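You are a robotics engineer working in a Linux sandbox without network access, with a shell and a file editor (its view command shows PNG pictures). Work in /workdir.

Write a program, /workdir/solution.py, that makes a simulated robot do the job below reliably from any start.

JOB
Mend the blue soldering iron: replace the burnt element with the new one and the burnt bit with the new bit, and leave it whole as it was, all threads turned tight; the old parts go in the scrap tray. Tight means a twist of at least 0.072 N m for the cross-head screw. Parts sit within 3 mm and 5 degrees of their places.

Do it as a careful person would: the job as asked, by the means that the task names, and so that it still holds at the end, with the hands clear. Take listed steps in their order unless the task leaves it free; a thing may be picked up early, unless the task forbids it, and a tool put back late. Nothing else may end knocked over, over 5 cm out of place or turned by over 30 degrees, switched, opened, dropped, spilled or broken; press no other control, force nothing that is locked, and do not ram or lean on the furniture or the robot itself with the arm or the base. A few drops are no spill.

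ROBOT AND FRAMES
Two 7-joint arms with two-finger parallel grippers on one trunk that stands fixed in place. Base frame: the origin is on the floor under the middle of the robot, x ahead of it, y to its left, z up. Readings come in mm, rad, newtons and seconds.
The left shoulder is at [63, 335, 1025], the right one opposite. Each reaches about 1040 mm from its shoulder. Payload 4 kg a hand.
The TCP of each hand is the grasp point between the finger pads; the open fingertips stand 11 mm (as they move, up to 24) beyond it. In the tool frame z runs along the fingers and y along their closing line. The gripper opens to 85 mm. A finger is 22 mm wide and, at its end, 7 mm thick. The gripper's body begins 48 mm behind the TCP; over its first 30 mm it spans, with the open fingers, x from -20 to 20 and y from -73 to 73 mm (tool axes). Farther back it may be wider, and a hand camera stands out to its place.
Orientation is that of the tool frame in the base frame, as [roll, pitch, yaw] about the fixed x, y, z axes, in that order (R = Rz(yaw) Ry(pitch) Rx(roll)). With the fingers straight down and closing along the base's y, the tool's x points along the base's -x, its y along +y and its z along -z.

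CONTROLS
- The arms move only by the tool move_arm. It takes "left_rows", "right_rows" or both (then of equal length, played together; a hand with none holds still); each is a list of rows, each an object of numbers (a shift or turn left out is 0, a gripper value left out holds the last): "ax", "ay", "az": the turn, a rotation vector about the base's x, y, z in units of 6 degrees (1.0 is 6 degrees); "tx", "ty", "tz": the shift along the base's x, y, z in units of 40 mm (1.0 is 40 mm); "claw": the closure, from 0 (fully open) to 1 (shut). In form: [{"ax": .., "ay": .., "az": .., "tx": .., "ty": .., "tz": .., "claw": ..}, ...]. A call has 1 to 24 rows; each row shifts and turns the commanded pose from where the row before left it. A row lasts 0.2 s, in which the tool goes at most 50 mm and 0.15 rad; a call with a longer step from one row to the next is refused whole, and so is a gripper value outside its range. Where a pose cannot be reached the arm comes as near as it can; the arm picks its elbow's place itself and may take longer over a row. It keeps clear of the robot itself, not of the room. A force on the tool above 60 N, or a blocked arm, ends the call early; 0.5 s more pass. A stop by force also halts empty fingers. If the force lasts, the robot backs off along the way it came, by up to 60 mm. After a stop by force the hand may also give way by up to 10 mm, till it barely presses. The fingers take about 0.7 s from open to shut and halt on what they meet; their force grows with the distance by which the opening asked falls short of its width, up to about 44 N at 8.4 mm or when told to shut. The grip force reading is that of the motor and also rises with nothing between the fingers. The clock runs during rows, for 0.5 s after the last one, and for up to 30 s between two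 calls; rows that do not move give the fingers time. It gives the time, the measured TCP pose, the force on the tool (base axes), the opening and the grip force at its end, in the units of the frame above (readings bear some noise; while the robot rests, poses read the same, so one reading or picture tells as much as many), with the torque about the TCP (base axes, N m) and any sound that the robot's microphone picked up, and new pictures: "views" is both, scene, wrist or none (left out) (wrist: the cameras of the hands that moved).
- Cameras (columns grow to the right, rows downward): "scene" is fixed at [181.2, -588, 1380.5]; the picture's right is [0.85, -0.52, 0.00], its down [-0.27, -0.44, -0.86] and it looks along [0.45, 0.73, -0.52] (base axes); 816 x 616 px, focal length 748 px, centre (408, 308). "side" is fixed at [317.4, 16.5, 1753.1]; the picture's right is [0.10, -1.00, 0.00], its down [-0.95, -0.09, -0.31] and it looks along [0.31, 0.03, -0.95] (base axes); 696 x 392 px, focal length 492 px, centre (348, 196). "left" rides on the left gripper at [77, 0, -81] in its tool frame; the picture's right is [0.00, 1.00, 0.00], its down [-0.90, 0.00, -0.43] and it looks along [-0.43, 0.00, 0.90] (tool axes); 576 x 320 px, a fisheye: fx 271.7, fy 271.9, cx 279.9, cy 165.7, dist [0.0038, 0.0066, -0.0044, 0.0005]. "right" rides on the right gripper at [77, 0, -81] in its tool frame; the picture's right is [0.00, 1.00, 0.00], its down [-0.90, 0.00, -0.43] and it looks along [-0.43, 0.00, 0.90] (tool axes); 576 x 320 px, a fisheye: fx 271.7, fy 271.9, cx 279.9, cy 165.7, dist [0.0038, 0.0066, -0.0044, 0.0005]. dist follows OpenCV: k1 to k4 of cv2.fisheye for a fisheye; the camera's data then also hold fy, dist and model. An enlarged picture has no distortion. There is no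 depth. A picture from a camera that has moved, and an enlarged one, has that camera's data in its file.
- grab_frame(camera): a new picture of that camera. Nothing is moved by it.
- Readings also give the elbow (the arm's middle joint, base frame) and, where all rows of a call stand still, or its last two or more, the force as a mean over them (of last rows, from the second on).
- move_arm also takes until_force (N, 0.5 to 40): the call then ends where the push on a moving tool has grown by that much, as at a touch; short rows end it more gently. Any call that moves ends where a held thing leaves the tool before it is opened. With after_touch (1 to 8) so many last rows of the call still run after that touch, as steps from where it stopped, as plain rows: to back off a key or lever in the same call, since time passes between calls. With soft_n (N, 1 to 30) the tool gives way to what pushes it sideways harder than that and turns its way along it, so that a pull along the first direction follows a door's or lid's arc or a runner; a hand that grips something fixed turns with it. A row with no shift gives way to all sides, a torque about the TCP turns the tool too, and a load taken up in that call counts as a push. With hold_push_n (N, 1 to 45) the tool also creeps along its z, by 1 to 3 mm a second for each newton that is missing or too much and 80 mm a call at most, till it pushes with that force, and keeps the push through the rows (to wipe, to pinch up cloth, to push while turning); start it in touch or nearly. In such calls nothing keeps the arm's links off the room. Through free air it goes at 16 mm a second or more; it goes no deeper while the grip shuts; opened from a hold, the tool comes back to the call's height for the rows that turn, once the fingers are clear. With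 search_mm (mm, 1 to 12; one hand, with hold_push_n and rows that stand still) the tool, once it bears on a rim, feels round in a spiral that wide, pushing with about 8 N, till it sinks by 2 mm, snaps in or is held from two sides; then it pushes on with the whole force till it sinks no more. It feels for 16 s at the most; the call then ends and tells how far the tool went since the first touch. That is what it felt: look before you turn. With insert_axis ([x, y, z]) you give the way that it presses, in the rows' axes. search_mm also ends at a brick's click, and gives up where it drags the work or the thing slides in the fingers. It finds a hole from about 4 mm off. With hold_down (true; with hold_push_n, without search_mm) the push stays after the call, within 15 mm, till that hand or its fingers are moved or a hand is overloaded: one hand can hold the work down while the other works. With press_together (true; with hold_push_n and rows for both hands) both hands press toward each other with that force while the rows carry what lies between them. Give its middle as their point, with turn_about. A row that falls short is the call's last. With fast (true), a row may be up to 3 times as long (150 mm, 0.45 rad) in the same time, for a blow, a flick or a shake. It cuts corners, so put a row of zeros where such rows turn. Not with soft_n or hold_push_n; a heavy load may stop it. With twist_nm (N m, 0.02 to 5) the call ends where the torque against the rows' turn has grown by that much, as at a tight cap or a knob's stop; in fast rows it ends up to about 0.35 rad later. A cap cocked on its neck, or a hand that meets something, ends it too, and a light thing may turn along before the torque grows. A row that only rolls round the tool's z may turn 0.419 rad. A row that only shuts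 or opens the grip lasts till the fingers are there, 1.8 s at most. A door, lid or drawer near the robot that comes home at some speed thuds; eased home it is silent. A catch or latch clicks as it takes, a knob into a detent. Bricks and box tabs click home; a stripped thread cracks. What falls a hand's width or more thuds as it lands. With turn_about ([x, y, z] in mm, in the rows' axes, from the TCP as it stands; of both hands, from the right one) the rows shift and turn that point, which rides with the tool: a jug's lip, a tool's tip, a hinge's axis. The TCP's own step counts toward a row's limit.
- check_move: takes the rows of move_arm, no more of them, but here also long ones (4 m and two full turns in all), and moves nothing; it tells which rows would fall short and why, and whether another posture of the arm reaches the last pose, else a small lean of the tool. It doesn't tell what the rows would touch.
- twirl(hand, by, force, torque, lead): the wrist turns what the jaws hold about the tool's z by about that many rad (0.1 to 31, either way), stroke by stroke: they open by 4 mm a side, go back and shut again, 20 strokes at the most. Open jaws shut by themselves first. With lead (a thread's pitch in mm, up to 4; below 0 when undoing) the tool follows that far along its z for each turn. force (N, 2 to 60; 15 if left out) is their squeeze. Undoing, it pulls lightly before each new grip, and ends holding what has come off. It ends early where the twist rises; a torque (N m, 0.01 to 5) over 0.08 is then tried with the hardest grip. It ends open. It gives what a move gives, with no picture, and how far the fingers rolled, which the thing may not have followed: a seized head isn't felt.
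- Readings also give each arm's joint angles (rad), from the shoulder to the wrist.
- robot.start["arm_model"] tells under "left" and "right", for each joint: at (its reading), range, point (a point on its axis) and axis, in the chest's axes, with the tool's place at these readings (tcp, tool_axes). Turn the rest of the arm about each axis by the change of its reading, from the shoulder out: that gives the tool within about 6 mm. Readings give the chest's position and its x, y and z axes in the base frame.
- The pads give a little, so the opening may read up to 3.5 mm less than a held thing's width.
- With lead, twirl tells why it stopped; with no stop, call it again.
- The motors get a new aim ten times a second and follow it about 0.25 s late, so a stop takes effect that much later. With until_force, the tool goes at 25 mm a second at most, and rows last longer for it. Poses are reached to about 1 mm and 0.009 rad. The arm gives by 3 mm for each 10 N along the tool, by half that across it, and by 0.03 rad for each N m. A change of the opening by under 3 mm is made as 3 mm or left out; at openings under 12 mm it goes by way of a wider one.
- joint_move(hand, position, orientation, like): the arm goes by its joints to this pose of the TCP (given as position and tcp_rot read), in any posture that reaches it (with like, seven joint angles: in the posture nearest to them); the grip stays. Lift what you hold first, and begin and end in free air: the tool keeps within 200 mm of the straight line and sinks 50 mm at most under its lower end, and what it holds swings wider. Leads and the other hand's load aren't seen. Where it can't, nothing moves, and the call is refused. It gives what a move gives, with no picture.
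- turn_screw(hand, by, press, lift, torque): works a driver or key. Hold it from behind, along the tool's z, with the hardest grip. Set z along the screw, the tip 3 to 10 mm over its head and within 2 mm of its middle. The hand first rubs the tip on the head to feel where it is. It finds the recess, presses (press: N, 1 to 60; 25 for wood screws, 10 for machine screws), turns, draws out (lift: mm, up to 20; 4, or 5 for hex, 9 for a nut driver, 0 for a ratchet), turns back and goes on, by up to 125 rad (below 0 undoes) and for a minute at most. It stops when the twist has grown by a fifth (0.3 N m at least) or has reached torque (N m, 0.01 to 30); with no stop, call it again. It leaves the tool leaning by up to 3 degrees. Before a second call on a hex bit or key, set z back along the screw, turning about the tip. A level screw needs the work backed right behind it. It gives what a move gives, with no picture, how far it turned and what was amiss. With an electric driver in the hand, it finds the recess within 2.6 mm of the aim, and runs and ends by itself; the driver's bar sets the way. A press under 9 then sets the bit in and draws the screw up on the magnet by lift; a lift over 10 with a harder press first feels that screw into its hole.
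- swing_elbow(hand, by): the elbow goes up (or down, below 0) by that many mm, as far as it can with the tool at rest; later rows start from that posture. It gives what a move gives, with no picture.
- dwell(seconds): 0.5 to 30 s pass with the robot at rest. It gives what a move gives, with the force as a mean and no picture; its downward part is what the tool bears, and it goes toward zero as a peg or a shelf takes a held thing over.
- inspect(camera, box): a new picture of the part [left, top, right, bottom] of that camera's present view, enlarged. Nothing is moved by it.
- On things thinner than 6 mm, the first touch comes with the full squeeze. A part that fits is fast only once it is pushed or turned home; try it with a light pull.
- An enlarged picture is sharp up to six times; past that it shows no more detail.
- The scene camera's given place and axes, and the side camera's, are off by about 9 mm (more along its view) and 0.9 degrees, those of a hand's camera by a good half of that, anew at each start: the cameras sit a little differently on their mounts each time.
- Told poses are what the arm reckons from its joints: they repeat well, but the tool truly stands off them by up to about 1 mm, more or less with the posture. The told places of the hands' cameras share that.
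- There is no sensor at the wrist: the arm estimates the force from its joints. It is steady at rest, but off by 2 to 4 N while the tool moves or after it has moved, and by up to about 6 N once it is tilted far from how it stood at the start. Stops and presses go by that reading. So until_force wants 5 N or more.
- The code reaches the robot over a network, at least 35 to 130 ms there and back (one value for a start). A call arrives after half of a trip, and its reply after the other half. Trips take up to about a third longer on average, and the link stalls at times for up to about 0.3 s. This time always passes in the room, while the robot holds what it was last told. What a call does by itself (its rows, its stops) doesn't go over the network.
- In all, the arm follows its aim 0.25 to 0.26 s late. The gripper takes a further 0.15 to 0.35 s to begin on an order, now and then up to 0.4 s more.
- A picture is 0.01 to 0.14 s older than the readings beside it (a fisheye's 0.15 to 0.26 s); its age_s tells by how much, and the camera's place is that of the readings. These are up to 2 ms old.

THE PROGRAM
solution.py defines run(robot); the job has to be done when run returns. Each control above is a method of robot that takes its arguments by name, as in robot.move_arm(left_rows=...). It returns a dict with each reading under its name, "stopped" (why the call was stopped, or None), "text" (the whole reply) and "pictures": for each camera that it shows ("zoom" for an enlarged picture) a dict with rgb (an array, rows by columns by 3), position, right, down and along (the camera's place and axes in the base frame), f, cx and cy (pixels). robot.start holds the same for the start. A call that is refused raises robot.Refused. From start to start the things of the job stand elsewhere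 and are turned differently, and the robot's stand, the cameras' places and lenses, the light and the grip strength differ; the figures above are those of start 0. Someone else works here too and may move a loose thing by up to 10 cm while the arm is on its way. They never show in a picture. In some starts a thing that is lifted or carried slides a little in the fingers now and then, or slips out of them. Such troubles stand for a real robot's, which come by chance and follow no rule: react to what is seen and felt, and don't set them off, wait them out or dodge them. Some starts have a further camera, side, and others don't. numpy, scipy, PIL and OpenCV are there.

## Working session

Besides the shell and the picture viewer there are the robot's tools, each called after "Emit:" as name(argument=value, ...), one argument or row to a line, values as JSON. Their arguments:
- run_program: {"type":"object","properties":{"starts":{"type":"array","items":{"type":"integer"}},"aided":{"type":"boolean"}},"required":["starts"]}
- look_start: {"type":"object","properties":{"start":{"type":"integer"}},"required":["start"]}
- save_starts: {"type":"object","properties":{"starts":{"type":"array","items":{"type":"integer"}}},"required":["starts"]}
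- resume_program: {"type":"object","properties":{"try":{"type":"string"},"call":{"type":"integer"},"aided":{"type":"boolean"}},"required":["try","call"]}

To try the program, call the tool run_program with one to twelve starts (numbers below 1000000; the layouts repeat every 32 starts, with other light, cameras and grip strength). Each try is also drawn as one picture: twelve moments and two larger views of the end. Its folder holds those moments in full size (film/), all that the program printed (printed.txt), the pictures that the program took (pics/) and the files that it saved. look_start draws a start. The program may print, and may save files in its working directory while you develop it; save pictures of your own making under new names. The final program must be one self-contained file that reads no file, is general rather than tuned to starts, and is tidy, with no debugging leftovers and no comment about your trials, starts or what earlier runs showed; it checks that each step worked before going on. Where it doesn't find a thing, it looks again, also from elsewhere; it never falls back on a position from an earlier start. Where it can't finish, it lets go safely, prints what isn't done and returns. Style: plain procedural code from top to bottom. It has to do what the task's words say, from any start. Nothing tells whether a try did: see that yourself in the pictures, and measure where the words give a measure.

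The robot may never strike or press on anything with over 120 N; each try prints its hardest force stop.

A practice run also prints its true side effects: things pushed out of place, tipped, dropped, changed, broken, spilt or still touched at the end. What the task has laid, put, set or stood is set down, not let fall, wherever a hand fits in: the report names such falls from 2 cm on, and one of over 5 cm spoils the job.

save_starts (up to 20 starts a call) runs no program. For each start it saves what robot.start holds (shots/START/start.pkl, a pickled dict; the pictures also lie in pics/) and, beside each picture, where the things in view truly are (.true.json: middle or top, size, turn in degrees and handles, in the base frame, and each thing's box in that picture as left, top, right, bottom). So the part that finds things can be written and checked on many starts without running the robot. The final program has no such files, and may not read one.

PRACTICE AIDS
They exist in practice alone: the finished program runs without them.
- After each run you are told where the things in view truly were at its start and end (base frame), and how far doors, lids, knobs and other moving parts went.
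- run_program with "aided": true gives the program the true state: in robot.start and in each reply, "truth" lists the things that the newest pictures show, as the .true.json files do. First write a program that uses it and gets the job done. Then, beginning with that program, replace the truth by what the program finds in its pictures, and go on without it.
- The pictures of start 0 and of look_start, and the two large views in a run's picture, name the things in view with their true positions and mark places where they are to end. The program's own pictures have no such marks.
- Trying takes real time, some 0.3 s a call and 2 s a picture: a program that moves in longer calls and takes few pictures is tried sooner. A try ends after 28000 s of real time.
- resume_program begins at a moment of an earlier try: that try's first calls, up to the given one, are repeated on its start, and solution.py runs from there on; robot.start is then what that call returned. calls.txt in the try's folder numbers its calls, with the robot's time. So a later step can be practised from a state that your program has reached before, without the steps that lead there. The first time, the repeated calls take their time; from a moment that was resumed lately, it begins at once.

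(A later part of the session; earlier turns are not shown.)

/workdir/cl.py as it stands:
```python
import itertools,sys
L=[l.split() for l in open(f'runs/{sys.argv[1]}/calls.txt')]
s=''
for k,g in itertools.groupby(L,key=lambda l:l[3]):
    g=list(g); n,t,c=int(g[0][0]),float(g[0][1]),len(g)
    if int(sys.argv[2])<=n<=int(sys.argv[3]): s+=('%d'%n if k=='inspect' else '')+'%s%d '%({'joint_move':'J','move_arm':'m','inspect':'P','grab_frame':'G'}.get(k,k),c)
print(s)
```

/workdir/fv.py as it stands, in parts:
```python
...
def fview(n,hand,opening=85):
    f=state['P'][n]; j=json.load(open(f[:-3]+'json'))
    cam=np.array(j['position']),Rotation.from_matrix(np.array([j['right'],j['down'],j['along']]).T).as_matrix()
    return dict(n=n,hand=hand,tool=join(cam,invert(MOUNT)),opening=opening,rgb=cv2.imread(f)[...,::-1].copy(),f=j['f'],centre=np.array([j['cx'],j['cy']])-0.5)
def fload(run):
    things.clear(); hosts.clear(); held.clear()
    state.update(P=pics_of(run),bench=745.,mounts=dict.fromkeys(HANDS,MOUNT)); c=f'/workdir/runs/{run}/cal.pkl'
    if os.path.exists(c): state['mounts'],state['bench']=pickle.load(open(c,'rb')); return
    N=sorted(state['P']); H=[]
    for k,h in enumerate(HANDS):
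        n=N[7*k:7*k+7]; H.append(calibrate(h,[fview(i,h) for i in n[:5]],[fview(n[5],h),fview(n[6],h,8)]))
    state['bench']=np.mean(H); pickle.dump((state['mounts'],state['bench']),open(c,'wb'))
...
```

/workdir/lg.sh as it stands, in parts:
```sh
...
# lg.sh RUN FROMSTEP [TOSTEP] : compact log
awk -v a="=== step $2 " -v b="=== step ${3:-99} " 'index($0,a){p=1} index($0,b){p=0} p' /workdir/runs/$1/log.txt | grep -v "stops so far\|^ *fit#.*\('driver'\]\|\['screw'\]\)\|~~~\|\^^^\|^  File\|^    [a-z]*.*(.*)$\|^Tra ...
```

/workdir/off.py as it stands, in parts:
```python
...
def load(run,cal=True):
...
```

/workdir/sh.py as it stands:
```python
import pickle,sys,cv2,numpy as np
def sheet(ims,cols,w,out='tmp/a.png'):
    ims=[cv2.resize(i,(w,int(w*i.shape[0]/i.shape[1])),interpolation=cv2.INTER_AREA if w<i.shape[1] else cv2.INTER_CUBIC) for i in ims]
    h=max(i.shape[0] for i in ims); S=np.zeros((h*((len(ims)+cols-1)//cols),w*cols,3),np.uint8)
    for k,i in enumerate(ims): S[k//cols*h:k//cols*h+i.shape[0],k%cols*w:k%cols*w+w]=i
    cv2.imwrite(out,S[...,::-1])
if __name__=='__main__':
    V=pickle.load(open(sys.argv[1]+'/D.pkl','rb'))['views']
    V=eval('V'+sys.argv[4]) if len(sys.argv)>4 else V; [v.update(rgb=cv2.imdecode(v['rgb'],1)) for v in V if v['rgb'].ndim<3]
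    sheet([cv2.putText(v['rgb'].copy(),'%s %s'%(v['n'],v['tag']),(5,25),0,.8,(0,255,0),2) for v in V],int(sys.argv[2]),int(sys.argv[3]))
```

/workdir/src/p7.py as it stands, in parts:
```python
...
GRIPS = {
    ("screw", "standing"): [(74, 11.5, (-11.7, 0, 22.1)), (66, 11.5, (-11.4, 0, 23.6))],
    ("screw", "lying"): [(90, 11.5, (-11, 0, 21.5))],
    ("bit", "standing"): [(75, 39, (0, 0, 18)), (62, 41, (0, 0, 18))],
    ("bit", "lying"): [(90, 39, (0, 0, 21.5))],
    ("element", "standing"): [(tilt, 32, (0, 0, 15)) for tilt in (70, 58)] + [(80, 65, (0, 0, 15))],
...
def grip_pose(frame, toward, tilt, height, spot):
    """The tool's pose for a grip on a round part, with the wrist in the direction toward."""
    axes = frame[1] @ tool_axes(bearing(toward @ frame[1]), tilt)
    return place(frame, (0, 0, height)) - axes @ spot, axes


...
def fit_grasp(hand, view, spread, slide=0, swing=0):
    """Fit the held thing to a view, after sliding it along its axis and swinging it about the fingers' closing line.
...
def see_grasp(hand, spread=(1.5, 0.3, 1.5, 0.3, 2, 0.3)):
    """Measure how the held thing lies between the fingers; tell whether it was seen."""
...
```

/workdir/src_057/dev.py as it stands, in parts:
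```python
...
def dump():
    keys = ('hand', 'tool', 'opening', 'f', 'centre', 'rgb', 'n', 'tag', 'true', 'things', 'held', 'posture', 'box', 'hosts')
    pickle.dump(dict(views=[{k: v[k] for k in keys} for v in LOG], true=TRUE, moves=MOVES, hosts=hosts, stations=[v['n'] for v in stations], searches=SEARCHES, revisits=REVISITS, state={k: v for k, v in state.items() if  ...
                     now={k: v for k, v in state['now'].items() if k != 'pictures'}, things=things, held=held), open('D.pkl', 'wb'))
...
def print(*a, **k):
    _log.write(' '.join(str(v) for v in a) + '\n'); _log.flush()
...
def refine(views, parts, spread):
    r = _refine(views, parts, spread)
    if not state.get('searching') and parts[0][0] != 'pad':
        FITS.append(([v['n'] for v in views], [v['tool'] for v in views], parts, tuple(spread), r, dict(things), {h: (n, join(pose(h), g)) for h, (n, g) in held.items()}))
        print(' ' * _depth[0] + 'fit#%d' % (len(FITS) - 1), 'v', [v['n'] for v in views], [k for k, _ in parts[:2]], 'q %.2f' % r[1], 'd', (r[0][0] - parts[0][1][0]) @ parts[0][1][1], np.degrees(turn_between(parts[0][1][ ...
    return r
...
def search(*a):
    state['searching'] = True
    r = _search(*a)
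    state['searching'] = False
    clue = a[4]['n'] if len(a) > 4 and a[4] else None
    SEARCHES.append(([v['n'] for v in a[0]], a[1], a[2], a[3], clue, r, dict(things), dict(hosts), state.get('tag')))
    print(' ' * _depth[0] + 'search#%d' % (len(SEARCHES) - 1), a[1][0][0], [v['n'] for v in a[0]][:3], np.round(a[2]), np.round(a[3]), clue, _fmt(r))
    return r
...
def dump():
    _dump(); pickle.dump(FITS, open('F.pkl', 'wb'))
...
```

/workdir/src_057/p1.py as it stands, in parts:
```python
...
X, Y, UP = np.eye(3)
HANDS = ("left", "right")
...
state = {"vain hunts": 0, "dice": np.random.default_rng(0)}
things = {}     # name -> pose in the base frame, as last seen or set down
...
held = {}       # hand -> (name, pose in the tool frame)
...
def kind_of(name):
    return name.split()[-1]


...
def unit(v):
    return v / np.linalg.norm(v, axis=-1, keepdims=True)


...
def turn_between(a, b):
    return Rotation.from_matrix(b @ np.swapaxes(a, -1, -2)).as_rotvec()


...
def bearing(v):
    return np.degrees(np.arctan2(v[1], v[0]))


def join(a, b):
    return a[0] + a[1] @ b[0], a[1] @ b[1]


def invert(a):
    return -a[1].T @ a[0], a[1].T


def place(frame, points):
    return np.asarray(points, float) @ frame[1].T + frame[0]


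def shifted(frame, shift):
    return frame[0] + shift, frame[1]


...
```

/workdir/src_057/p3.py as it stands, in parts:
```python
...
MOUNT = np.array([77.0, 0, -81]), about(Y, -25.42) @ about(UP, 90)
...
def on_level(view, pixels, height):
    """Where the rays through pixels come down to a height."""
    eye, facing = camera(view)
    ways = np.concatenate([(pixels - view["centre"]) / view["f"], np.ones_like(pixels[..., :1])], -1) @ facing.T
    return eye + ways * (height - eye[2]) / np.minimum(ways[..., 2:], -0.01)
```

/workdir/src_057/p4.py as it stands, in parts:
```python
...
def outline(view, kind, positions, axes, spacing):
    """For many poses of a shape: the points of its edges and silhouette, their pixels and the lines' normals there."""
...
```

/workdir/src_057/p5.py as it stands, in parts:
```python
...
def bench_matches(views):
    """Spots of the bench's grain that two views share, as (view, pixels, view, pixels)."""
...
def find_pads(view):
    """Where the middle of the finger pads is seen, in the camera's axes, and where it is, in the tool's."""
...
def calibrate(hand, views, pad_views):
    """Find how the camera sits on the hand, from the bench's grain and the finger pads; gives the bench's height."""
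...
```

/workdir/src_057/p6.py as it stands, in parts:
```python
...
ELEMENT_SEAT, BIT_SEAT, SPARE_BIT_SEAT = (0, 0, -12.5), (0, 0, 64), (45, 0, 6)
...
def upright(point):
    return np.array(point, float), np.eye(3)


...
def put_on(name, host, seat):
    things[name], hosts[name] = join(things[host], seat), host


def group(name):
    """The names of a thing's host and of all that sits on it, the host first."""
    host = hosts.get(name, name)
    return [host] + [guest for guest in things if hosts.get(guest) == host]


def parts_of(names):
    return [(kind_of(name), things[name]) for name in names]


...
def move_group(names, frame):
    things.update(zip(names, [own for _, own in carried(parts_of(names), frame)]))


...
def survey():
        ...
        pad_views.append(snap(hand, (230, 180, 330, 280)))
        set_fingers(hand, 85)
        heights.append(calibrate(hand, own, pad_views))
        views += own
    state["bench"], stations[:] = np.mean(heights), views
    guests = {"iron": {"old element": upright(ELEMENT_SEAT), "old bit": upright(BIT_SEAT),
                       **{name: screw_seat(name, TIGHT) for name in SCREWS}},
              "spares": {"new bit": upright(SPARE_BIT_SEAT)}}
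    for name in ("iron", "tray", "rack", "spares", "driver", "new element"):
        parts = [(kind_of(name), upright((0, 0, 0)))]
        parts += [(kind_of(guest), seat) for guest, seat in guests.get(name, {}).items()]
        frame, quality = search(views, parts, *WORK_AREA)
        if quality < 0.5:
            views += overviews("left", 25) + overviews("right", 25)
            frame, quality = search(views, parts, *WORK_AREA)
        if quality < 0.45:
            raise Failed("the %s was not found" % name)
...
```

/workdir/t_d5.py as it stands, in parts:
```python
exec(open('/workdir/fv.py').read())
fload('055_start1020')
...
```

```bash
cd /workdir && cat fv.py; cat > t_e1.py <<'E'
exec(open('/workdir/fv.py').read())
from sh import sheet
fload('058_start1027')
print(state['mounts'],state['bench'])
def pose(h): return state['tool']
def draw(v,parts):
    im=cv2.resize(v['rgb'],None,fx=2,fy=2,interpolation=cv2.INTER_CUBIC)
    for k,f in parts:
        _,px,_=outline(v,k,f[0][None],f[1][None],0.7)
        for p in px[0]: cv2.circle(im,tuple(int(round(x)) for x in 2*p+.5),1,(0,255,0),-1)
    return im
ims=[]
things['iron']=upright((675,70,882)); put_on('new element','iron',upright(ELEMENT_SEAT))
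for n,h,g in ((670,'left',0),(700,'right',1)):
    v=fview(n,h,8); state['tool']=v['tool']
    f,q=refine([v],parts_of(group('iron')),(2,2,2,0,0,0.7)); print(n,f[0],bearing(f[1][:,0]),q); move_group(group('iron'),f)
    ims.append(draw(v,parts_of(group('iron'))))
    v=fview(n+1,h,8); state['tool']=v['tool']; look=lambda *a:v
    s=upright((0,0,0)); g0=join(invert(grip_pose(s,X,*GRIPS['screw','standing'][g])),s)
    held[h]='a screw',g0
    sp=np.array((1.5, 0.3, 1.5, 0.3, 2, 0.3))
    print([fit_grasp(h,v,k*sp)[1] for k in (1,2.5)], see_grasp(h), g0[0], held[h][1][0], np.degrees(turn_between(g0[1],held[h][1][1])))
    ims.append(draw(v,[('screw',join(v['tool'],held[h][1]))])[300:850,300:850]); del held[h]
sheet(ims,2,800)
E
time python t_e1.py
```

```text
# views of a final-version run, with the cameras calibrated as the program did
import os; os.environ['OMP_NUM_THREADS']=os.environ['OPENBLAS_NUM_THREADS']='1'
import sys,glob,json,pickle
SRC=os.environ.get('SRC','src')
for p in sorted(glob.glob(f'/workdir/{SRC}/p[1-9].py')): exec(compile(open(p).read(),p,'exec'))
np.set_printoptions(precision=2,suppress=True,linewidth=170)
def pics_of(run):
    F=sorted(glob.glob(f'/workdir/runs/{run}/pics/*zoom.png'),key=lambda f:int(os.path.basename(f).split('_')[0]))
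    C=[int(l.split()[0]) for l in open(f'/workdir/runs/{run}/calls.txt') if 'inspect' in l]
    return dict(zip(C,F))
def fview(n,hand,opening=85):
    f=state['P'][n]; j=json.load(open(f[:-3]+'json'))
    cam=np.array(j['position']),Rotation.from_matrix(np.array([j['right'],j['down'],j['along']]).T).as_matrix()
    return dict(n=n,hand=hand,tool=join(cam,invert(MOUNT)),opening=opening,rgb=cv2.imread(f)[...,::-1].copy(),f=j['f'],centre=np.array([j['cx'],j['cy']])-0.5)
def fload(run):
    things.clear(); hosts.clear(); held.clear()
    state.update(P=pics_of(run),bench=745.,mounts=dict.fromkeys(HANDS,MOUNT)); c=f'/workdir/runs/{run}/cal.pkl'
    if os.path.exists(c): state['mounts'],state['bench']=pickle.load(open(c,'rb')); return
    N=sorted(state['P']); H=[]
    for k,h in enumerate(HANDS):
        n=N[7*k:7*k+7]; H.append(calibrate(h,[fview(i,h) for i in n[:5]],[fview(n[5],h),fview(n[6],h,8)]))
    state['bench']=np.mean(H); pickle.dump((state['mounts'],state['bench']),open(c,'wb'))
def draw(view,parts,box=None,colour=(0,255,0),k=4):
    im=cv2.resize(view['rgb'],None,fx=k,fy=k,interpolation=cv2.INTER_CUBIC)
    for kind,f in parts:
        _,px,nm=outline(view,kind,f[0][None],f[1][None],1.5)
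        for p,n in zip(px[0],nm[0]):
            if n.any(): cv2.circle(im,tuple(((p+0.5)*k-0.5).round().astype(int).tolist()),1,colour,-1)
    if box is not None:
        c=((project(view,box[0])+0.5)*k).astype(int); r=box[1]*k; im=np.pad(im,((r,r),(r,r),(0,0)))[c[1]:c[1]+2*r,c[0]:c[0]+2*r]
    return im
{'left': (array([ 79.89,   3.29, -83.29]), array([[ 0.01, -0.9 , -0.43],
       [ 1.  ,  0.01,  0.01],
       [-0.01, -0.43,  0.9 ]])), 'right': (array([ 67.41,  -3.65, -68.28]), array([[ 0.01, -0.91, -0.43],
       [ 1.  ,  0.01,  0.01],
       [-0.  , -0.43,  0.91]]))} 739.8073039720211
670 [673.49  70.22 881.07] 0.14682398209213915 0.7536512837823619
[np.float64(0.6174338351012891), np.float64(0.13243817115259154)] True [-22.75   0.    25.27] [-22.49  -0.1   25.72] [0.01 0.45 0.03]
700 [676.58  70.2  879.36] 0.13157735272400792 0.7410613912433953
[np.float64(0.6024264697437866), np.float64(0.6802838488850771)] True [-21.91   0.    28.28] [-22.28  -0.06  28.18] [0.01 0.26 0.01]
real	0m7.931s
user	0m7.569s
sys	0m0.971s
```

View /workdir/tmp/a.png

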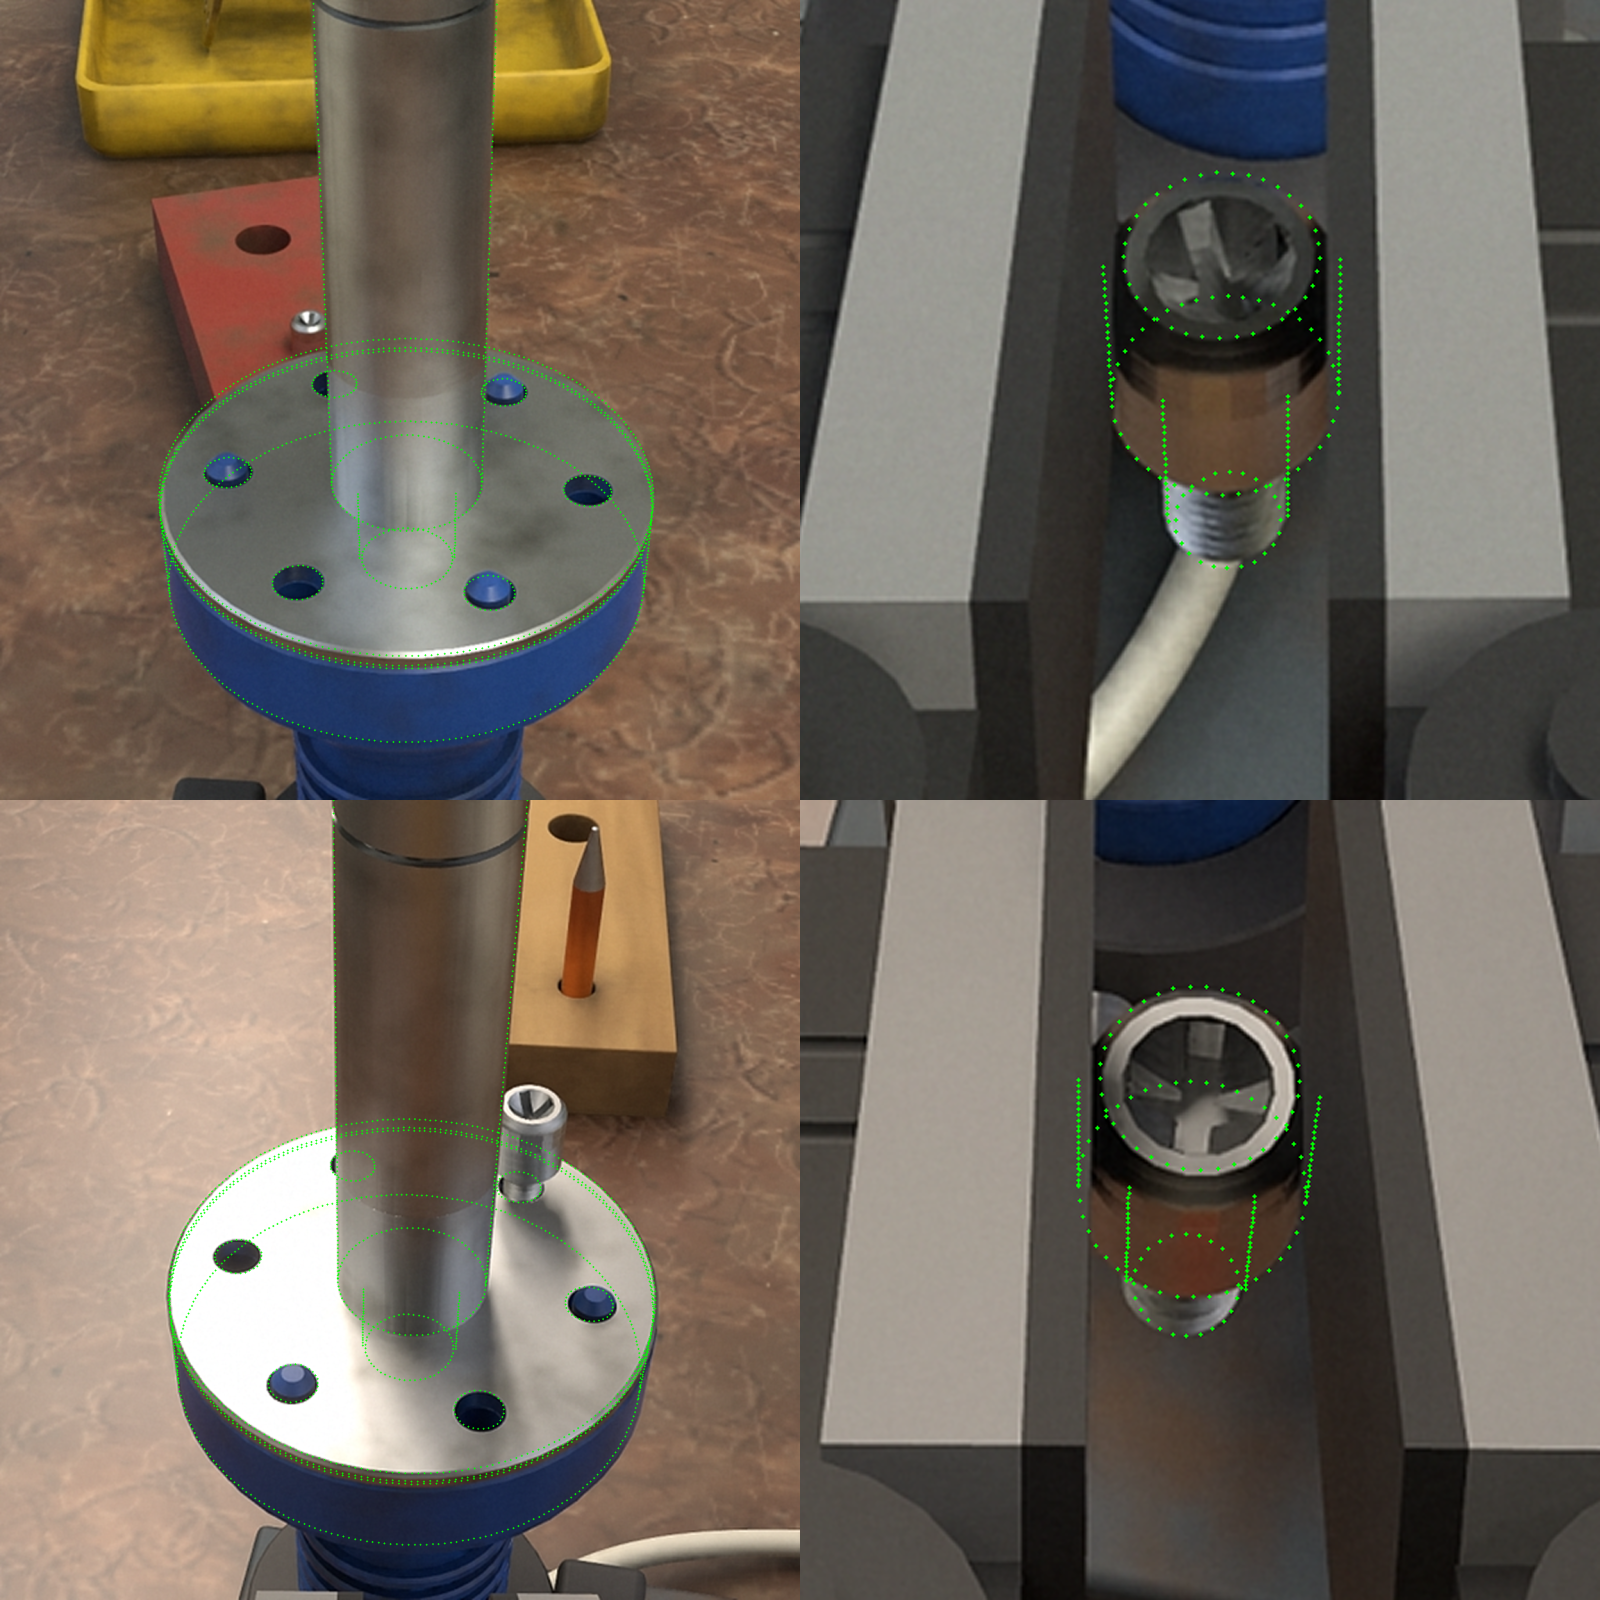

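```bash
cd /workdir && for r in runs/05[1-8]_start10*; do b=$(basename $r); echo -n "$b: "; python cl.py $b 0 900 | grep -oE "P2 m[0-9]+" | sed 's/P2 m//' | tr '\n' ' '; echo; done
cat > t_e2.py <<'E'
exec(open('/workdir/fv.py').read())
from sh import sheet
fload('058_start1027')
N=sorted(state['P']); ims=[]
for k,h in enumerate(HANDS):
    n=N[7*k:7*k+7]; V=[fview(i,h) for i in n[:5]]; PV=[fview(n[5],h),fview(n[6],h,8)]
    m=state['mounts'][h]; print(h,m[0]-MOUNT[0],np.degrees(turn_between(MOUNT[1],m[1])))
    for v in PV:
        seen,mid,q=find_pads(v); print('  pad',place(m,seen)-mid,q)
        frame=join(v['tool'],(mid,np.eye(3)))
        ims.append(draw(v,[("pad", shifted(frame, frame[1][:, 1] * s * (v["opening"] / 2 + 4.1))) for s in (-1, 1)],k=2))
    state['mounts'][h]=MOUNT; b=state['bench']; state['bench']=745.; P=bench_matches(V); z=calibrate(h,V,PV); state['bench']=b; print('  z',z)
    for a,p,bb,q in P:
        d=on_level(a,p,z)-on_level(bb,q,z); print('  ',a['n'],bb['n'],len(p),d.mean(0),d.std(0))
sheet(ims,2,800)
E
python t_e2.py
```

```text
051_start1009: 4 1 1 1 1 1 1 8 8 8 4 11 8 20 35 9 1 1 
051_start1010: 4 1 1 1 1 1 1 10 9 8 4 10 8 10 1 1 1 1 
051_start1011: 4 1 1 1 1 1 1 10 10 10 
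051_start1012: 4 1 1 1 1 1 1 8 9 10 4 10 22 10 9 1 1 1 1 
052_start1011: 4 1 1 1 1 1 1 10 8 10 
053_start1010: 4 1 1 1 1 1 1 10 9 9 4 10 8 22 10 1 1 1 1 
053_start1011: 4 1 1 1 1 1 1 8 10 8 4 10 8 21 10 1 1 
054_start1013: 5 1 1 1 1 1 1 9 15 16 5 11 11 23 19 1 1 
054_start1014: 5 1 1 1 1 1 1 10 10 11 5 11 9 12 9 1 1 1 1 
054_start1015: 5 1 1 1 1 1 1 9 11 10 5 10 10 22 26 1 1 1 1 
054_start1016: 5 1 1 1 1 1 1 10 10 11 5 9 9 21 9 1 1 1 1 
055_start1017: 5 1 1 1 1 1 1 10 10 11 5 17 11 21 11 1 1 
055_start1018: 5 1 1 1 1 1 1 11 9 11 5 10 10 38 38 38 36 24 11 
055_start1019: 5 1 1 1 1 1 1 11 38 11 5 10 10 22 9 1 1 1 1 
055_start1020: 5 1 1 
056_start1020: 5 1 1 
057_start1021: 5 1 1 1 1 1 1 9 9 9 5 11 9 25 11 1 1 1 1 
057_start1022: 5 1 1 1 1 1 1 1 1 11 10 9 5 10 11 23 11 
057_start1023: 5 1 1 1 1 1 1 11 11 10 5 9 11 9 9 1 1 1 1 
057_start1024: 5 1 1 1 1 1 1 11 11 9 5 22 10 20 21 1 1 1 1 
058_start1025: 5 1 1 1 1 1 1 11 11 11 5 11 10 10 10 1 1 1 1 
058_start1026: 5 1 1 1 1 1 1 16 22 11 5 12 21 9 21 1 1 1 1 
058_start1027: 5 1 1 1 1 1 1 11 10 9 5 10 12 21 
058_start1028: 5 1 1 1 1 1 1 9 10 1 1 11 5 10 11 12 10 1 1 
left [ 2.89  3.29 -2.29] [-0.4   0.04 -0.53]
  pad [0.04 0.04 0.19] 0.8207547169811321
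  pad [ 0.26 -0.27 -0.24] 0.8795295470165756
  z 739.6725605039255
   5 7 633 [0.16 0.85 0.  ] [0.35 0.32 0.  ]
   5 9 445 [-0.4  0.5  0. ] [0.46 0.75 0.  ]
   5 13 483 [ 0.91 -0.05  0.  ] [0.35 0.33 0.  ]
   5 15 365 [-0.18  1.04  0.  ] [0.29 0.4  0.  ]
   7 9 817 [-0.67 -0.25  0.  ] [0.37 0.6  0.  ]
   7 13 578 [ 0.84 -0.83  0.  ] [0.56 0.49 0.  ]
   7 15 575 [-0.33  0.16  0.  ] [0.31 0.3  0.  ]
   9 13 557 [ 1.5  -0.53  0.  ] [0.82 0.83 0.  ]
   9 15 447 [0.09 0.36 0.  ] [0.37 0.37 0.  ]
   13 15 450 [-0.98  1.04  0.  ] [0.34 0.42 0.  ]
right [-9.59 -3.65 12.72] [-0.08  0.25 -0.67]
  pad [-0.35 -0.02  0.27] 0.8152729560588968
  pad [ 1.18 -0.09 -1.31] 0.8165724757992584
  z 739.9420474401168
   23 25 503 [-0.05 -0.78  0.  ] [0.23 0.25 0.  ]
   23 27 366 [-0.35 -0.94  0.  ] [0.24 0.25 0.  ]
   23 31 414 [ 0.14 -0.79  0.  ] [0.31 0.34 0.  ]
   23 33 686 [-0.18 -0.7   0.  ] [0.33 0.29 0.  ]
   25 27 785 [-0.4  -0.07  0.  ] [0.2  0.23 0.  ]
   25 31 633 [0.24 0.14 0.  ] [0.31 0.3  0.  ]
   25 33 805 [-0.31 -0.03  0.  ] [0.29 0.29 0.  ]
   27 31 522 [0.62 0.2  0.  ] [0.35 0.24 0.  ]
   27 33 629 [0.03 0.08 0.  ] [0.27 0.26 0.  ]
   31 33 590 [-0.58 -0.14  0.  ] [0.23 0.24 0.  ]
```

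View /workdir/tmp/a.png

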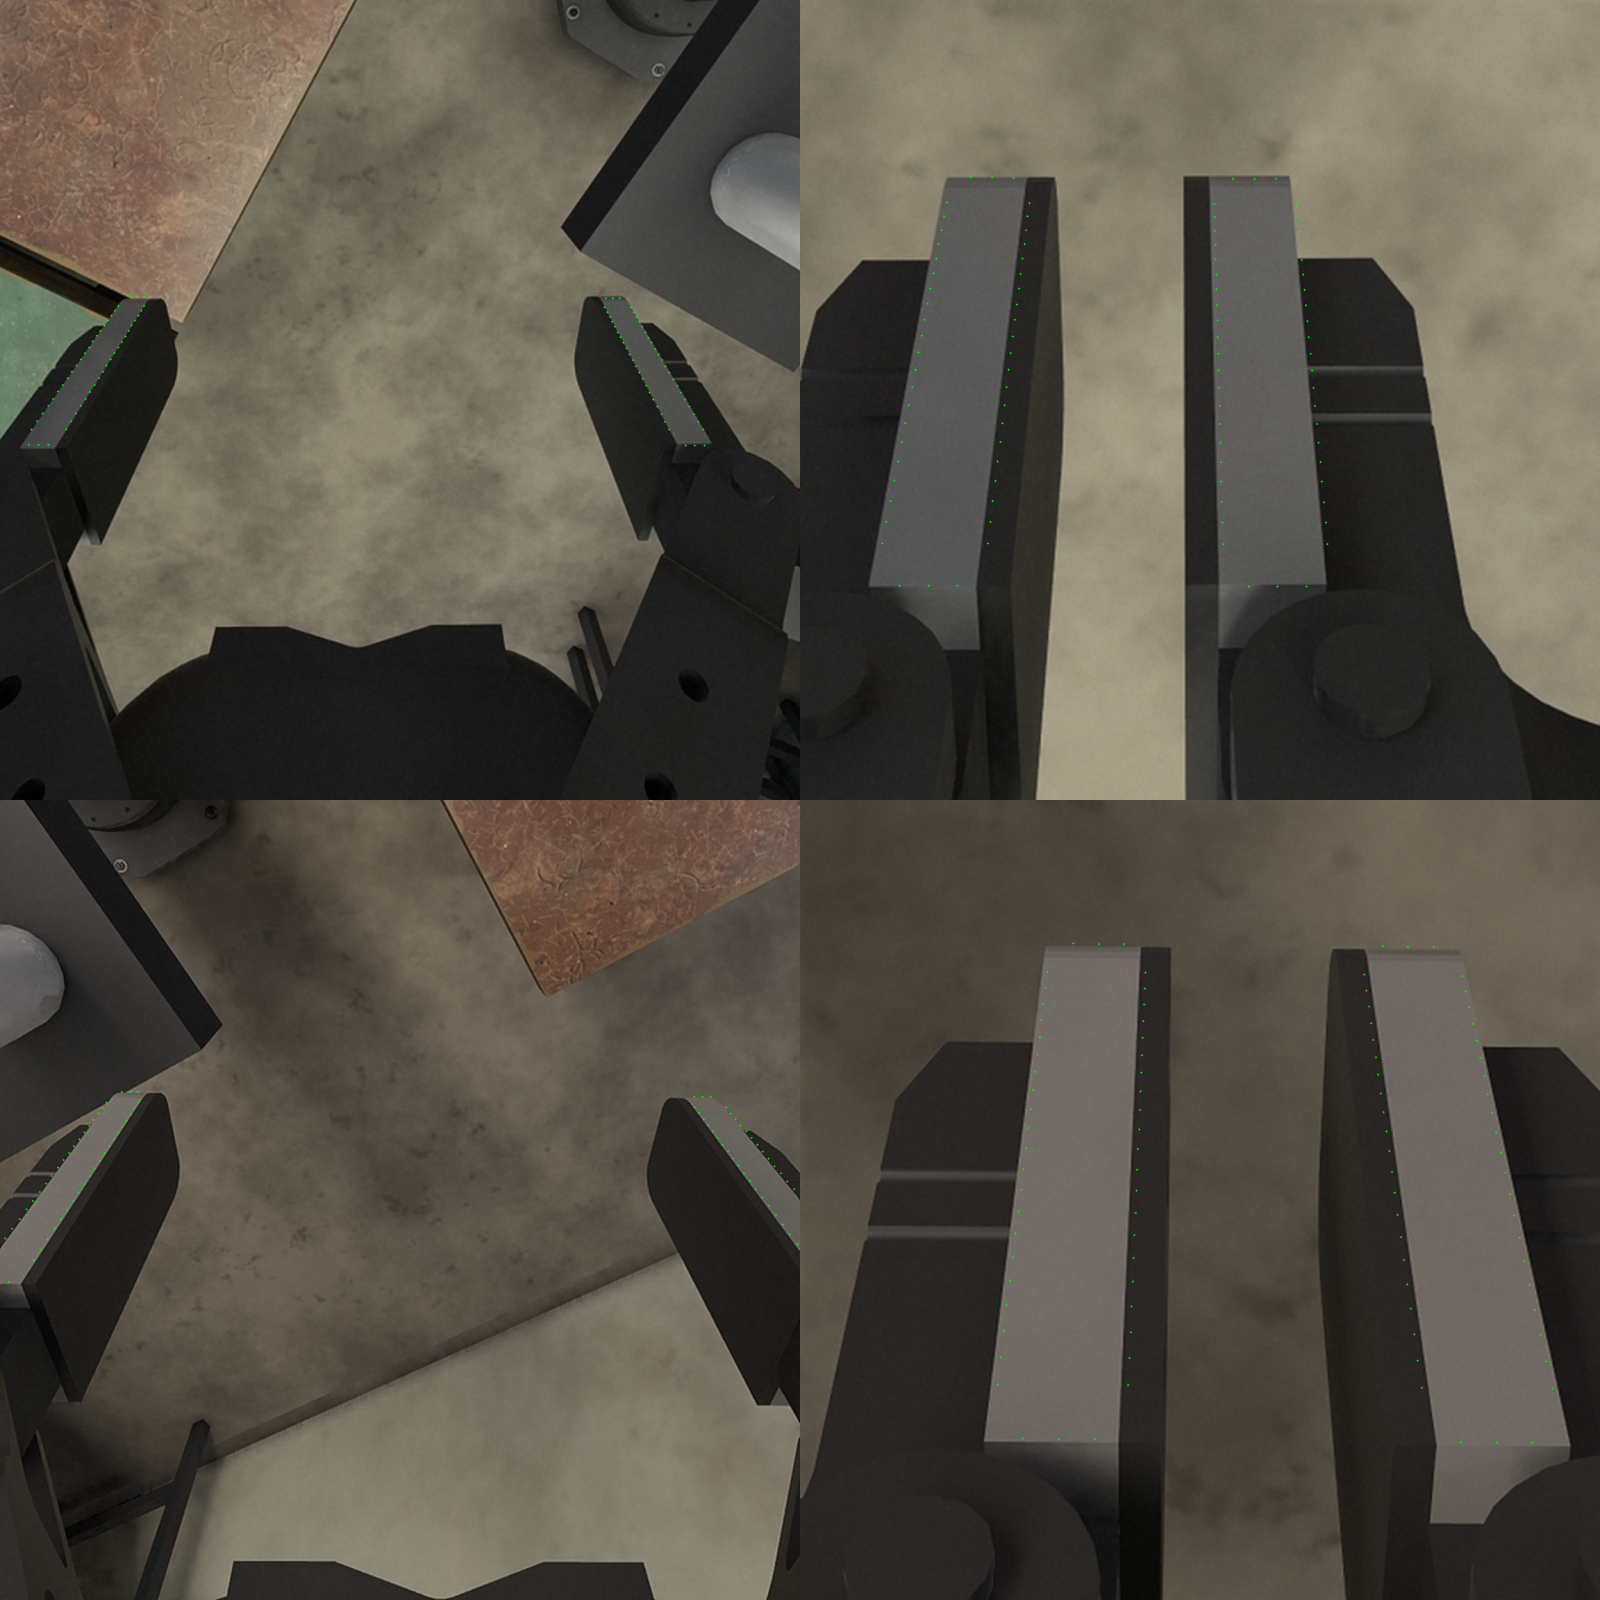

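```bash
cd /workdir; ls -d runs/*/log.txt | tr '\n' ' ' | sed 's#runs/##g; s#/log.txt##g'; echo; for r in 053_start1010 053_start1011; do sed -n '/=== step 8/,/=== step 11/p' runs/$r/log.txt | cut -c1-210; done
```

```text
018_start0 019_start0 020_start0 020_start1 020_start20 020_start7 021_start0 021_start1 021_start2 021_start3 022_start0 022_start1 022_start2 022_start3 023_start0 023_start1 023_start2 023_start3 025_start0 025_start1 025_start3 025_start5 027_start0 027_start1 027_start3 027_start5 028_start0 028_start1 028_start2 028_start5 029_start0 029_start17 029_start27 029_start6 030_start11 030_start30 030_start38 030_start48 031_start21 031_start28 031_start4 031_start9 032_start13 032_start18 032_start26 032_start7 033_start13 033_start18 033_start26 033_start7 034_start16 034_start27 034_start3 034_start5 037_start1002 037_start2 050_start1001 050_start1002 050_start1006 050_start1008 052_start1011 053_start1010 053_start1011 053_start25 053_start30 056_start1020 056_start28 
=== step 8 putting in the third screw call 628 t 1330.2 real 1644
>take (third screw,(<[586.2  38.  876.5] z[-0. -0.  1.]>)) c 628 t 1330.2
 choose_grip  -> (3.41,left,(74,11.50,(-11.70,0,22.10)),[-0.17  1.1  -0.03  1.18 -1.1   1.65  2.35]) 
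  fit#335 v [632] ['pivot', 'rack'] q 0.84 d [ 0.24 -0.68 -0.74] [ 0.    0.   -0.15]
  search#19 rack [632] [ 721. -157.] [110 110] None (<[ 715.9 -142.8  738.9] z[ 0. -0.  1.]>,0.84)
  fit#336 v [632] ['screw'] q 0.41 d [ 0.09 -0.05  0.03] [0.01 0.02 0.  ]
  fit#337 v [632] ['screw'] q 0.39 d [ 0.17 -0.09  0.  ] [0.01 0.01 0.  ]
 confirm (left,third screw,0) -> True 
 grip_and_lift  -> True w 9.0 F [2.6 0.  2.1]
take  -> left 
>deliver  c 637 t 1349.7
  fit#338 v [640] ['iron', 'element'] q 0.76 d [-0.04  0.27 -0.19] [0.   0.   0.01]
 confirm (left,iron,0) -> True 
 fit#339 v [641] ['pivot', 'screw'] q 0.63 d [-0.13 -0.07  0.06] [0.01 0.31 0.02]
 fit#340 v [641] ['pivot', 'screw'] q 0.64 d [-0.43 -0.12  0.36] [0.02 0.61 0.03]
 lower_into  -> True foot-goal [-0.4  -0.02  0.34] F [2.8 0.1 8.5] TRUE [586.0, 39.0, 887.0] [877.0, 896.0] tilt 0 yaw 48.0
 fit#341 v [650] ['iron', 'element'] q 0.73 d [-0.32  0.01 -0.1 ] [0.   0.   0.17]
 fit#342 v [650] ['screw'] q 0.43 d [-0.18  0.07 -0.15] [-0.01 -0.05 -0.  ]
 fit#343 v [650] ['screw'] q 0.46 d [-0.23  0.12 -0.09] [-0.07 -0.12 -0.  ]
confirm (left,third screw,0) -> True 
=== step 9 putting in the second screw call 652 t 1371.7 real 1692
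>take (second screw,(<[586.1   0.2 876.2] z[-0. -0.  1.]>)) c 652 t 1371.7
 choose_grip  -> (3.52,right,(74,11.50,(-11.70,0,22.10)),[-0.42  1.21 -0.71  1.22 -0.62  1.25  2.1 ]) 
  fit#344 v [656] ['pivot', 'rack'] q 0.85 d [ 0.39 -0.    1.88] [ 0.    0.   -0.04]
  search#20 rack [656] [ 721. -157.] [110 110] None (<[ 716.  -143.9  741.1] z[ 0. -0.  1.]>,0.86)
  fit#345 v [656] ['screw'] q 0.45 d [ 0.16 -0.03 -0.22] [ 0.01  0.03 -0.  ]
  fit#346 v [656] ['screw'] q 0.48 d [ 0.49 -0.16 -0.09] [0.   0.02 0.  ]
 confirm (right,second screw,0) -> True 
 grip_and_lift  -> True w 9.4 F [-1.  -1.9  4.1]
take  -> right 
>deliver  c 661 t 1390.6
  fit#347 v [663] ['iron', 'element'] q 0.68 d [-0.15  1.36  1.87] [-0.    0.   -0.08]
 confirm (right,iron,0) -> True 
 fit#348 v [664] ['pivot', 'screw'] q 0.62 d [-0.11  0.01 -0.05] [-0.    0.3  -0.01]
 fit#349 v [664] ['pivot', 'screw'] q 0.64 d [-0.2  -0.   -0.07] [-0.02  0.92 -0.05]
   STOP 672 move_arm stopped in row 5 (right hand): TOUCH
   STOP 677 move_arm stopped in row 5 (right hand): TOUCH
   STOP 684 move_arm stopped in row 6 (right hand): TOUCH
 lower_into  -> True foot-goal [ 0.06 -1.25  0.01] F [-2.1 -0.2  5.2] TRUE [586.0, 1.0, 887.0] [877.0, 896.0] tilt 0 yaw -173.0
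 fit#350 v [687] ['iron', 'element'] q 0.70 d [ 0.24  0.29 -0.95] [-0.    0.   -0.33]
 fit#351 v [687] ['screw'] q 0.58 d [-0.13 -0.1  -0.43] [ 0.03 -0.03  0.  ]
confirm (right,second screw,0) -> True 
=== step 10 putting in the first screw call 689 t 1425.4 real 1767
>take (first screw,(<[553.   20.9 877.1] z[-0. -0.  1.]>)) c 689 t 1425.4
 choose_grip  -> (4.97,left,(74,11.50,(-11.70,0,22.10)),[ 1.41  0.78  0.21  2.29 -1.26 -1.13  0.03]) 
  fit#352 v [695] ['pivot', 'rack'] q 0.93 d [ 0.11  1.01 -1.49] [ 0.    0.   -0.22]
  search#21 rack [695] [ 721. -157.] [110 110] None (<[ 717.1 -143.   739.2] z[-0. -0.  1.]>,0.93)
  fit#353 v [695] ['screw'] q 0.60 d [ 0.   -0.22 -0.12] [ 0.05  0.01 -0.  ]
 confirm (left,first screw,0) -> True 
 grip_and_lift  -> True w 9.0 F [-1.9  0.8  0.5]
take  -> left 
>deliver  c 701 t 1450.4
  fit#354 v [704] ['iron', 'element'] q 0.71 d [ 1.34 -0.8  -0.47] [0.   0.   0.31]
 confirm (left,iron,0) -> True 
 fit#355 v [705] ['pivot', 'screw'] q 0.69 d [-0.2  -0.03 -0.06] [0.01 0.31 0.01]
 fit#356 v [705] ['pivot', 'screw'] q 0.69 d [-0.33 -0.04  0.01] [0.01 0.66 0.03]
   STOP 713 move_arm stopped in row 6 (left hand): TOUCH
 lower_into  -> True foot-goal [ 0.06  0.18 -0.5 ] F [-2.2 -0.3  3.3] TRUE [553.0, 20.0, 887.0] [877.0, 896.0] tilt 0 yaw 128.0
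 fit#357 v [716] ['iron', 'element'] q 0.73 d [ 0.02 -0.37 -0.68] [ 0.   -0.    0.23]
 fit#358 v [716] ['screw'] q 0.58 d [-0.06  0.41 -0.18] [-0.07 -0.03  0.  ]
confirm (left,first screw,0) -> True 
=== step 11 tightening the screws call 720 t 1482.1 real 1824
=== step 8 putting in the third screw call 625 t 1312.2 real 1575
>take (third screw,(<[585.7  39.7 876.4] z[-0.  0.  1.]>)) c 625 t 1312.2
 choose_grip  -> (5.56,left,(66,11.50,(-11.40,0,23.60)),[-0.34  1.14 -0.58  1.04 -0.56  1.46  2.03]) 
 route left 30 cost 3.2 [ 544.91 -111.13  806.13] [ 1.28  1.08  0.22  1.7  -1.41 -0.86  0.35]
  fit#324 v [631] ['pivot', 'rack'] q 0.88 d [0.42 0.14 0.29] [-0.   -0.    0.06]
  search#19 rack [631] [ 642. -180.] [110 110] None (<[ 636.2 -166.8  739.9] z[0. 0. 1.]>,0.88)
  fit#325 v [631] ['screw'] q 0.55 d [ 0.   -0.02  0.01] [-0. -0.  0.]
 confirm (left,third screw,0) -> True 
 grip_and_lift  -> True w 8.8 F [ 0.7 -1.5 -2.5]
take  -> left 
>deliver  c 638 t 1336.8
 route left 0 cost 3.1 [596.49 128.32 941.36] [-0.41  1.07 -0.61  1.24 -0.6   1.29  2.06]
  fit#326 v [645] ['iron', 'element'] q 0.74 d [ 0.86 -0.36  1.15] [-0.   -0.   -0.02]
 confirm (left,iron,0) -> True 
 fit#327 v [646] ['pivot', 'screw'] q 0.58 d [-0.01 -0.03  0.03] [0.   0.06 0.  ]
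 fit#328 v [646] ['pivot', 'screw'] q 0.06 d [-1.55 -0.16 -2.03] [ 0.01 -1.    0.01]
   STOP 652 move_arm stopped in row 6 (left hand): TOUCH
 lower_into  -> True foot-goal [-0.15  0.43  0.22] F [ 1.  -4.4 -1.2] TRUE [586.0, 39.0, 887.0] [877.0, 896.0] tilt 0 yaw 159.0
 fit#329 v [655] ['iron', 'element'] q 0.74 d [-0.07  0.1   0.34] [ 0.   -0.   -0.12]
 fit#330 v [655] ['screw'] q 0.53 d [-0.04  0.14 -0.52] [-0.05 -0.02  0.  ]
confirm (left,third screw,0) -> True 
=== step 9 putting in the second screw call 657 t 1368.0 real 1638
>take (second screw,(<[586.4   1.3 877.8] z[-0.  0.  1.]>)) c 657 t 1368.0
 choose_grip  -> (3.81,right,(66,11.50,(-11.40,0,23.60)),[-0.12  1.38 -0.75  0.46 -0.35  1.81  1.85]) 
  fit#331 v [661] ['pivot', 'rack'] q 0.91 d [ 0.62 -0.09  0.19] [ 0.   0.  -0.2]
  search#20 rack [661] [ 642. -181.] [110 110] None (<[ 636.4 -167.4  740.1] z[ 0. -0.  1.]>,0.91)
  fit#332 v [661] ['screw'] q 0.70 d [0.09 0.11 0.05] [-0.    0.02  0.  ]
 confirm (right,second screw,0) -> True 
 grip_and_lift  -> True w 8.8 F [ 1.5  0.7 -1. ]
take  -> right 
>deliver  c 667 t 1388.4
  fit#333 v [669] ['iron', 'element'] q 0.75 d [-1.58  1.24 -0.74] [-0.   -0.   -0.13]
 confirm (right,iron,0) -> True 
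 fit#334 v [670] ['pivot', 'screw'] q 0.72 d [-0.18  0.07  0.06] [-0.    0.43 -0.  ]
 fit#335 v [670] ['pivot', 'screw'] q 0.73 d [-0.39  0.13  0.23] [-0.01  0.68 -0.01]
   STOP 676 move_arm stopped in row 4 (right hand): TOUCH
   STOP 683 move_arm stopped in row 4 (right hand): TOUCH
 lower_into  -> True foot-goal [ 1.1  -1.12  0.75] F [ 0.4 -0.6  5.1] TRUE [586.0, 1.0, 887.0] [877.0, 896.0] tilt 0 yaw 155.0
 fit#336 v [692] ['iron', 'element'] q 0.69 d [ 0.61 -0.16 -0.83] [-0.   0.  -0.3]
 fit#337 v [692] ['screw'] q 0.61 d [ 0.36  0.09 -0.76] [ 0.02  0.09 -0.  ]
confirm (right,second screw,0) -> True 
=== step 10 putting in the first screw call 694 t 1420.3 real 1705
>take (first screw,(<[552.5  21.7 876.3] z[-0.  0.  1.]>)) c 694 t 1420.3
 choose_grip  -> (3.80,left,(74,11.50,(-11.70,0,22.10)),[ 0.91  0.9  -0.53  2.12 -1.36 -1.65  0.28]) 
  fit#338 v [700] ['pivot', 'rack'] q 0.92 d [-0.75  0.54 -0.53] [-0.    0.    0.16]
  search#21 rack [700] [ 642. -181.] [110 110] None (<[ 636.5 -166.4  739.6] z[ 0. -0.  1.]>,0.92)
  fit#339 v [700] ['screw'] q 0.54 d [0.04 0.19 0.23] [-0.03  0.01 -0.  ]
 confirm (left,first screw,0) -> True 
 grip_and_lift  -> True w 8.8 F [ 0.1 -1.5 -1.3]
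take  -> left 
>deliver  c 705 t 1444.9
  fit#340 v [707] ['iron', 'element'] q 0.69 d [ 1.12 -0.92  1.39] [ 0.   -0.    0.33]
 confirm (left,iron,0) -> True 
 fit#341 v [708] ['pivot', 'screw'] q 0.66 d [-0.69 -0.02 -0.45] [0. 0. 0.]
 fit#342 v [708] ['pivot', 'screw'] q 0.63 d [-0.99 -0.06 -0.25] [0.01 0.5  0.01]
 lower_into  -> True foot-goal [-0.42  0.17 -0.91] F [-0.3 -0.4  1.5] TRUE [553.0, 20.0, 887.0] [877.0, 896.0] tilt 0 yaw 120.0
 fit#343 v [719] ['iron', 'element'] q 0.73 d [ 1.52  0.38 -0.82] [-0.    0.    0.23]
 fit#344 v [719] ['screw'] q 0.46 d [-0.14 -0.06 -0.63] [ 0.03 -0.05  0.  ]
 fit#345 v [719] ['screw'] q 0.48 d [-0.28 -0.04 -0.27] [ 0.25 -0.87 -0.  ]
confirm (left,first screw,0) -> True 
=== step 11 tightening the screws call 725 t 1481.2 real 1771
```

```bash
cd /workdir && cat > t_e3.py <<'E'
exec(open('/workdir/fv.py').read())
import re
R=[]
for f in sorted(glob.glob('runs/0[2-5]*/log.txt')):
    run=f.split('/')[1]
    if run<'025': continue
    try: D=pickle.load(open(f[:-7]+'D.pkl','rb'))
    except Exception: continue
    if 'moves' not in D: continue
    M={m[0]:m for m in D['moves']}; V={v['n']:v for v in D['views']}
    step=None
    for l in open(f):
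        if l.startswith('=== step'): step=int(l.split()[2])
        m=re.search(r"fit#\d+ v \[(\d+)\]",l)
        if m: last=int(m[1])
        m=re.search(r"lower_into\s+-> (\w+) foot-goal \[(.*?)\]",l)
        if m and last in V:
            v=V[last]; h=v['hand']; fg=np.array(m[2].split(),float); ok=m[1]=='True'
            if h not in v['held']: continue
            P=lambda n:(np.array(M[n][3][h+'_position']),Rotation.from_euler('xyz',M[n][3][h+'_tcp_rot']).as_matrix())
            n=last+1; w=M[n][3][h+'_gripper_width']
            while n+1 in M and M[n+1][1]=='move_arm' and M[n+1][3][h+'_gripper_width']<w+3: n+=1
            foot=v['held'][h][1][0]; goal=place(P(n),foot)-fg; A=P(n)[1]; B=np.array([unit(A[:,2]*(1,1,0)),A[:,1],UP])
            T=np.array([B@(place(P(k),foot)-goal) for k in range(last+2,n+1)])
            lows=[(T[k-1],T[k]) for k in range(1,len(T)-1) if T[k+1,2]>T[k,2]+5]
            start=[t for t in T if t[2]>T[-1,2]+5][-1]
            R.append(dict(run=run,step=step,kind=kind_of(v['held'][h][0]),hand=h,tilt=np.degrees(np.arccos(-A[2,2])),ok=ok,end=T[-1],start=start,lows=lows,goal=goal,side=bearing(-A[:,2]),n=last))
pickle.dump(R,open('tmp/ins.pkl','wb'))
for s in sorted({r['step'] for r in R}):
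    for h in HANDS:
        Q=[r for r in R if r['step']==s and r['hand']==h and r['ok']]
        if Q: E=np.array([r['end'] for r in Q]); print(s,Q[0]['kind'],h,len(Q),'mean',E.mean(0),'sd',E.std(0),'misses',[len(r['lows']) for r in Q])
for r in R:
    if r['step'] in (8,9,10) and (r['lows'] or r['step']==9): print(r['run'],r['step'],r['hand'],int(r['tilt']),int(r['side']),r['goal'].round(1),r['ok'],r['start'][:2].round(1),r['end'].round(1),[tuple(b.round(1).tolist()) for a,b in r['lows']])
E
python t_e3.py
```

```text
Traceback (most recent call last):
  File "/workdir/t_e3.py", line 26, in <module>
    start=[t for t in T if t[2]>T[-1,2]+5][-1]
          ~~~~~~~~~~~~~~~~~~~~~~~~~~~~~~~~^^^^
IndexError: list index out of range
```

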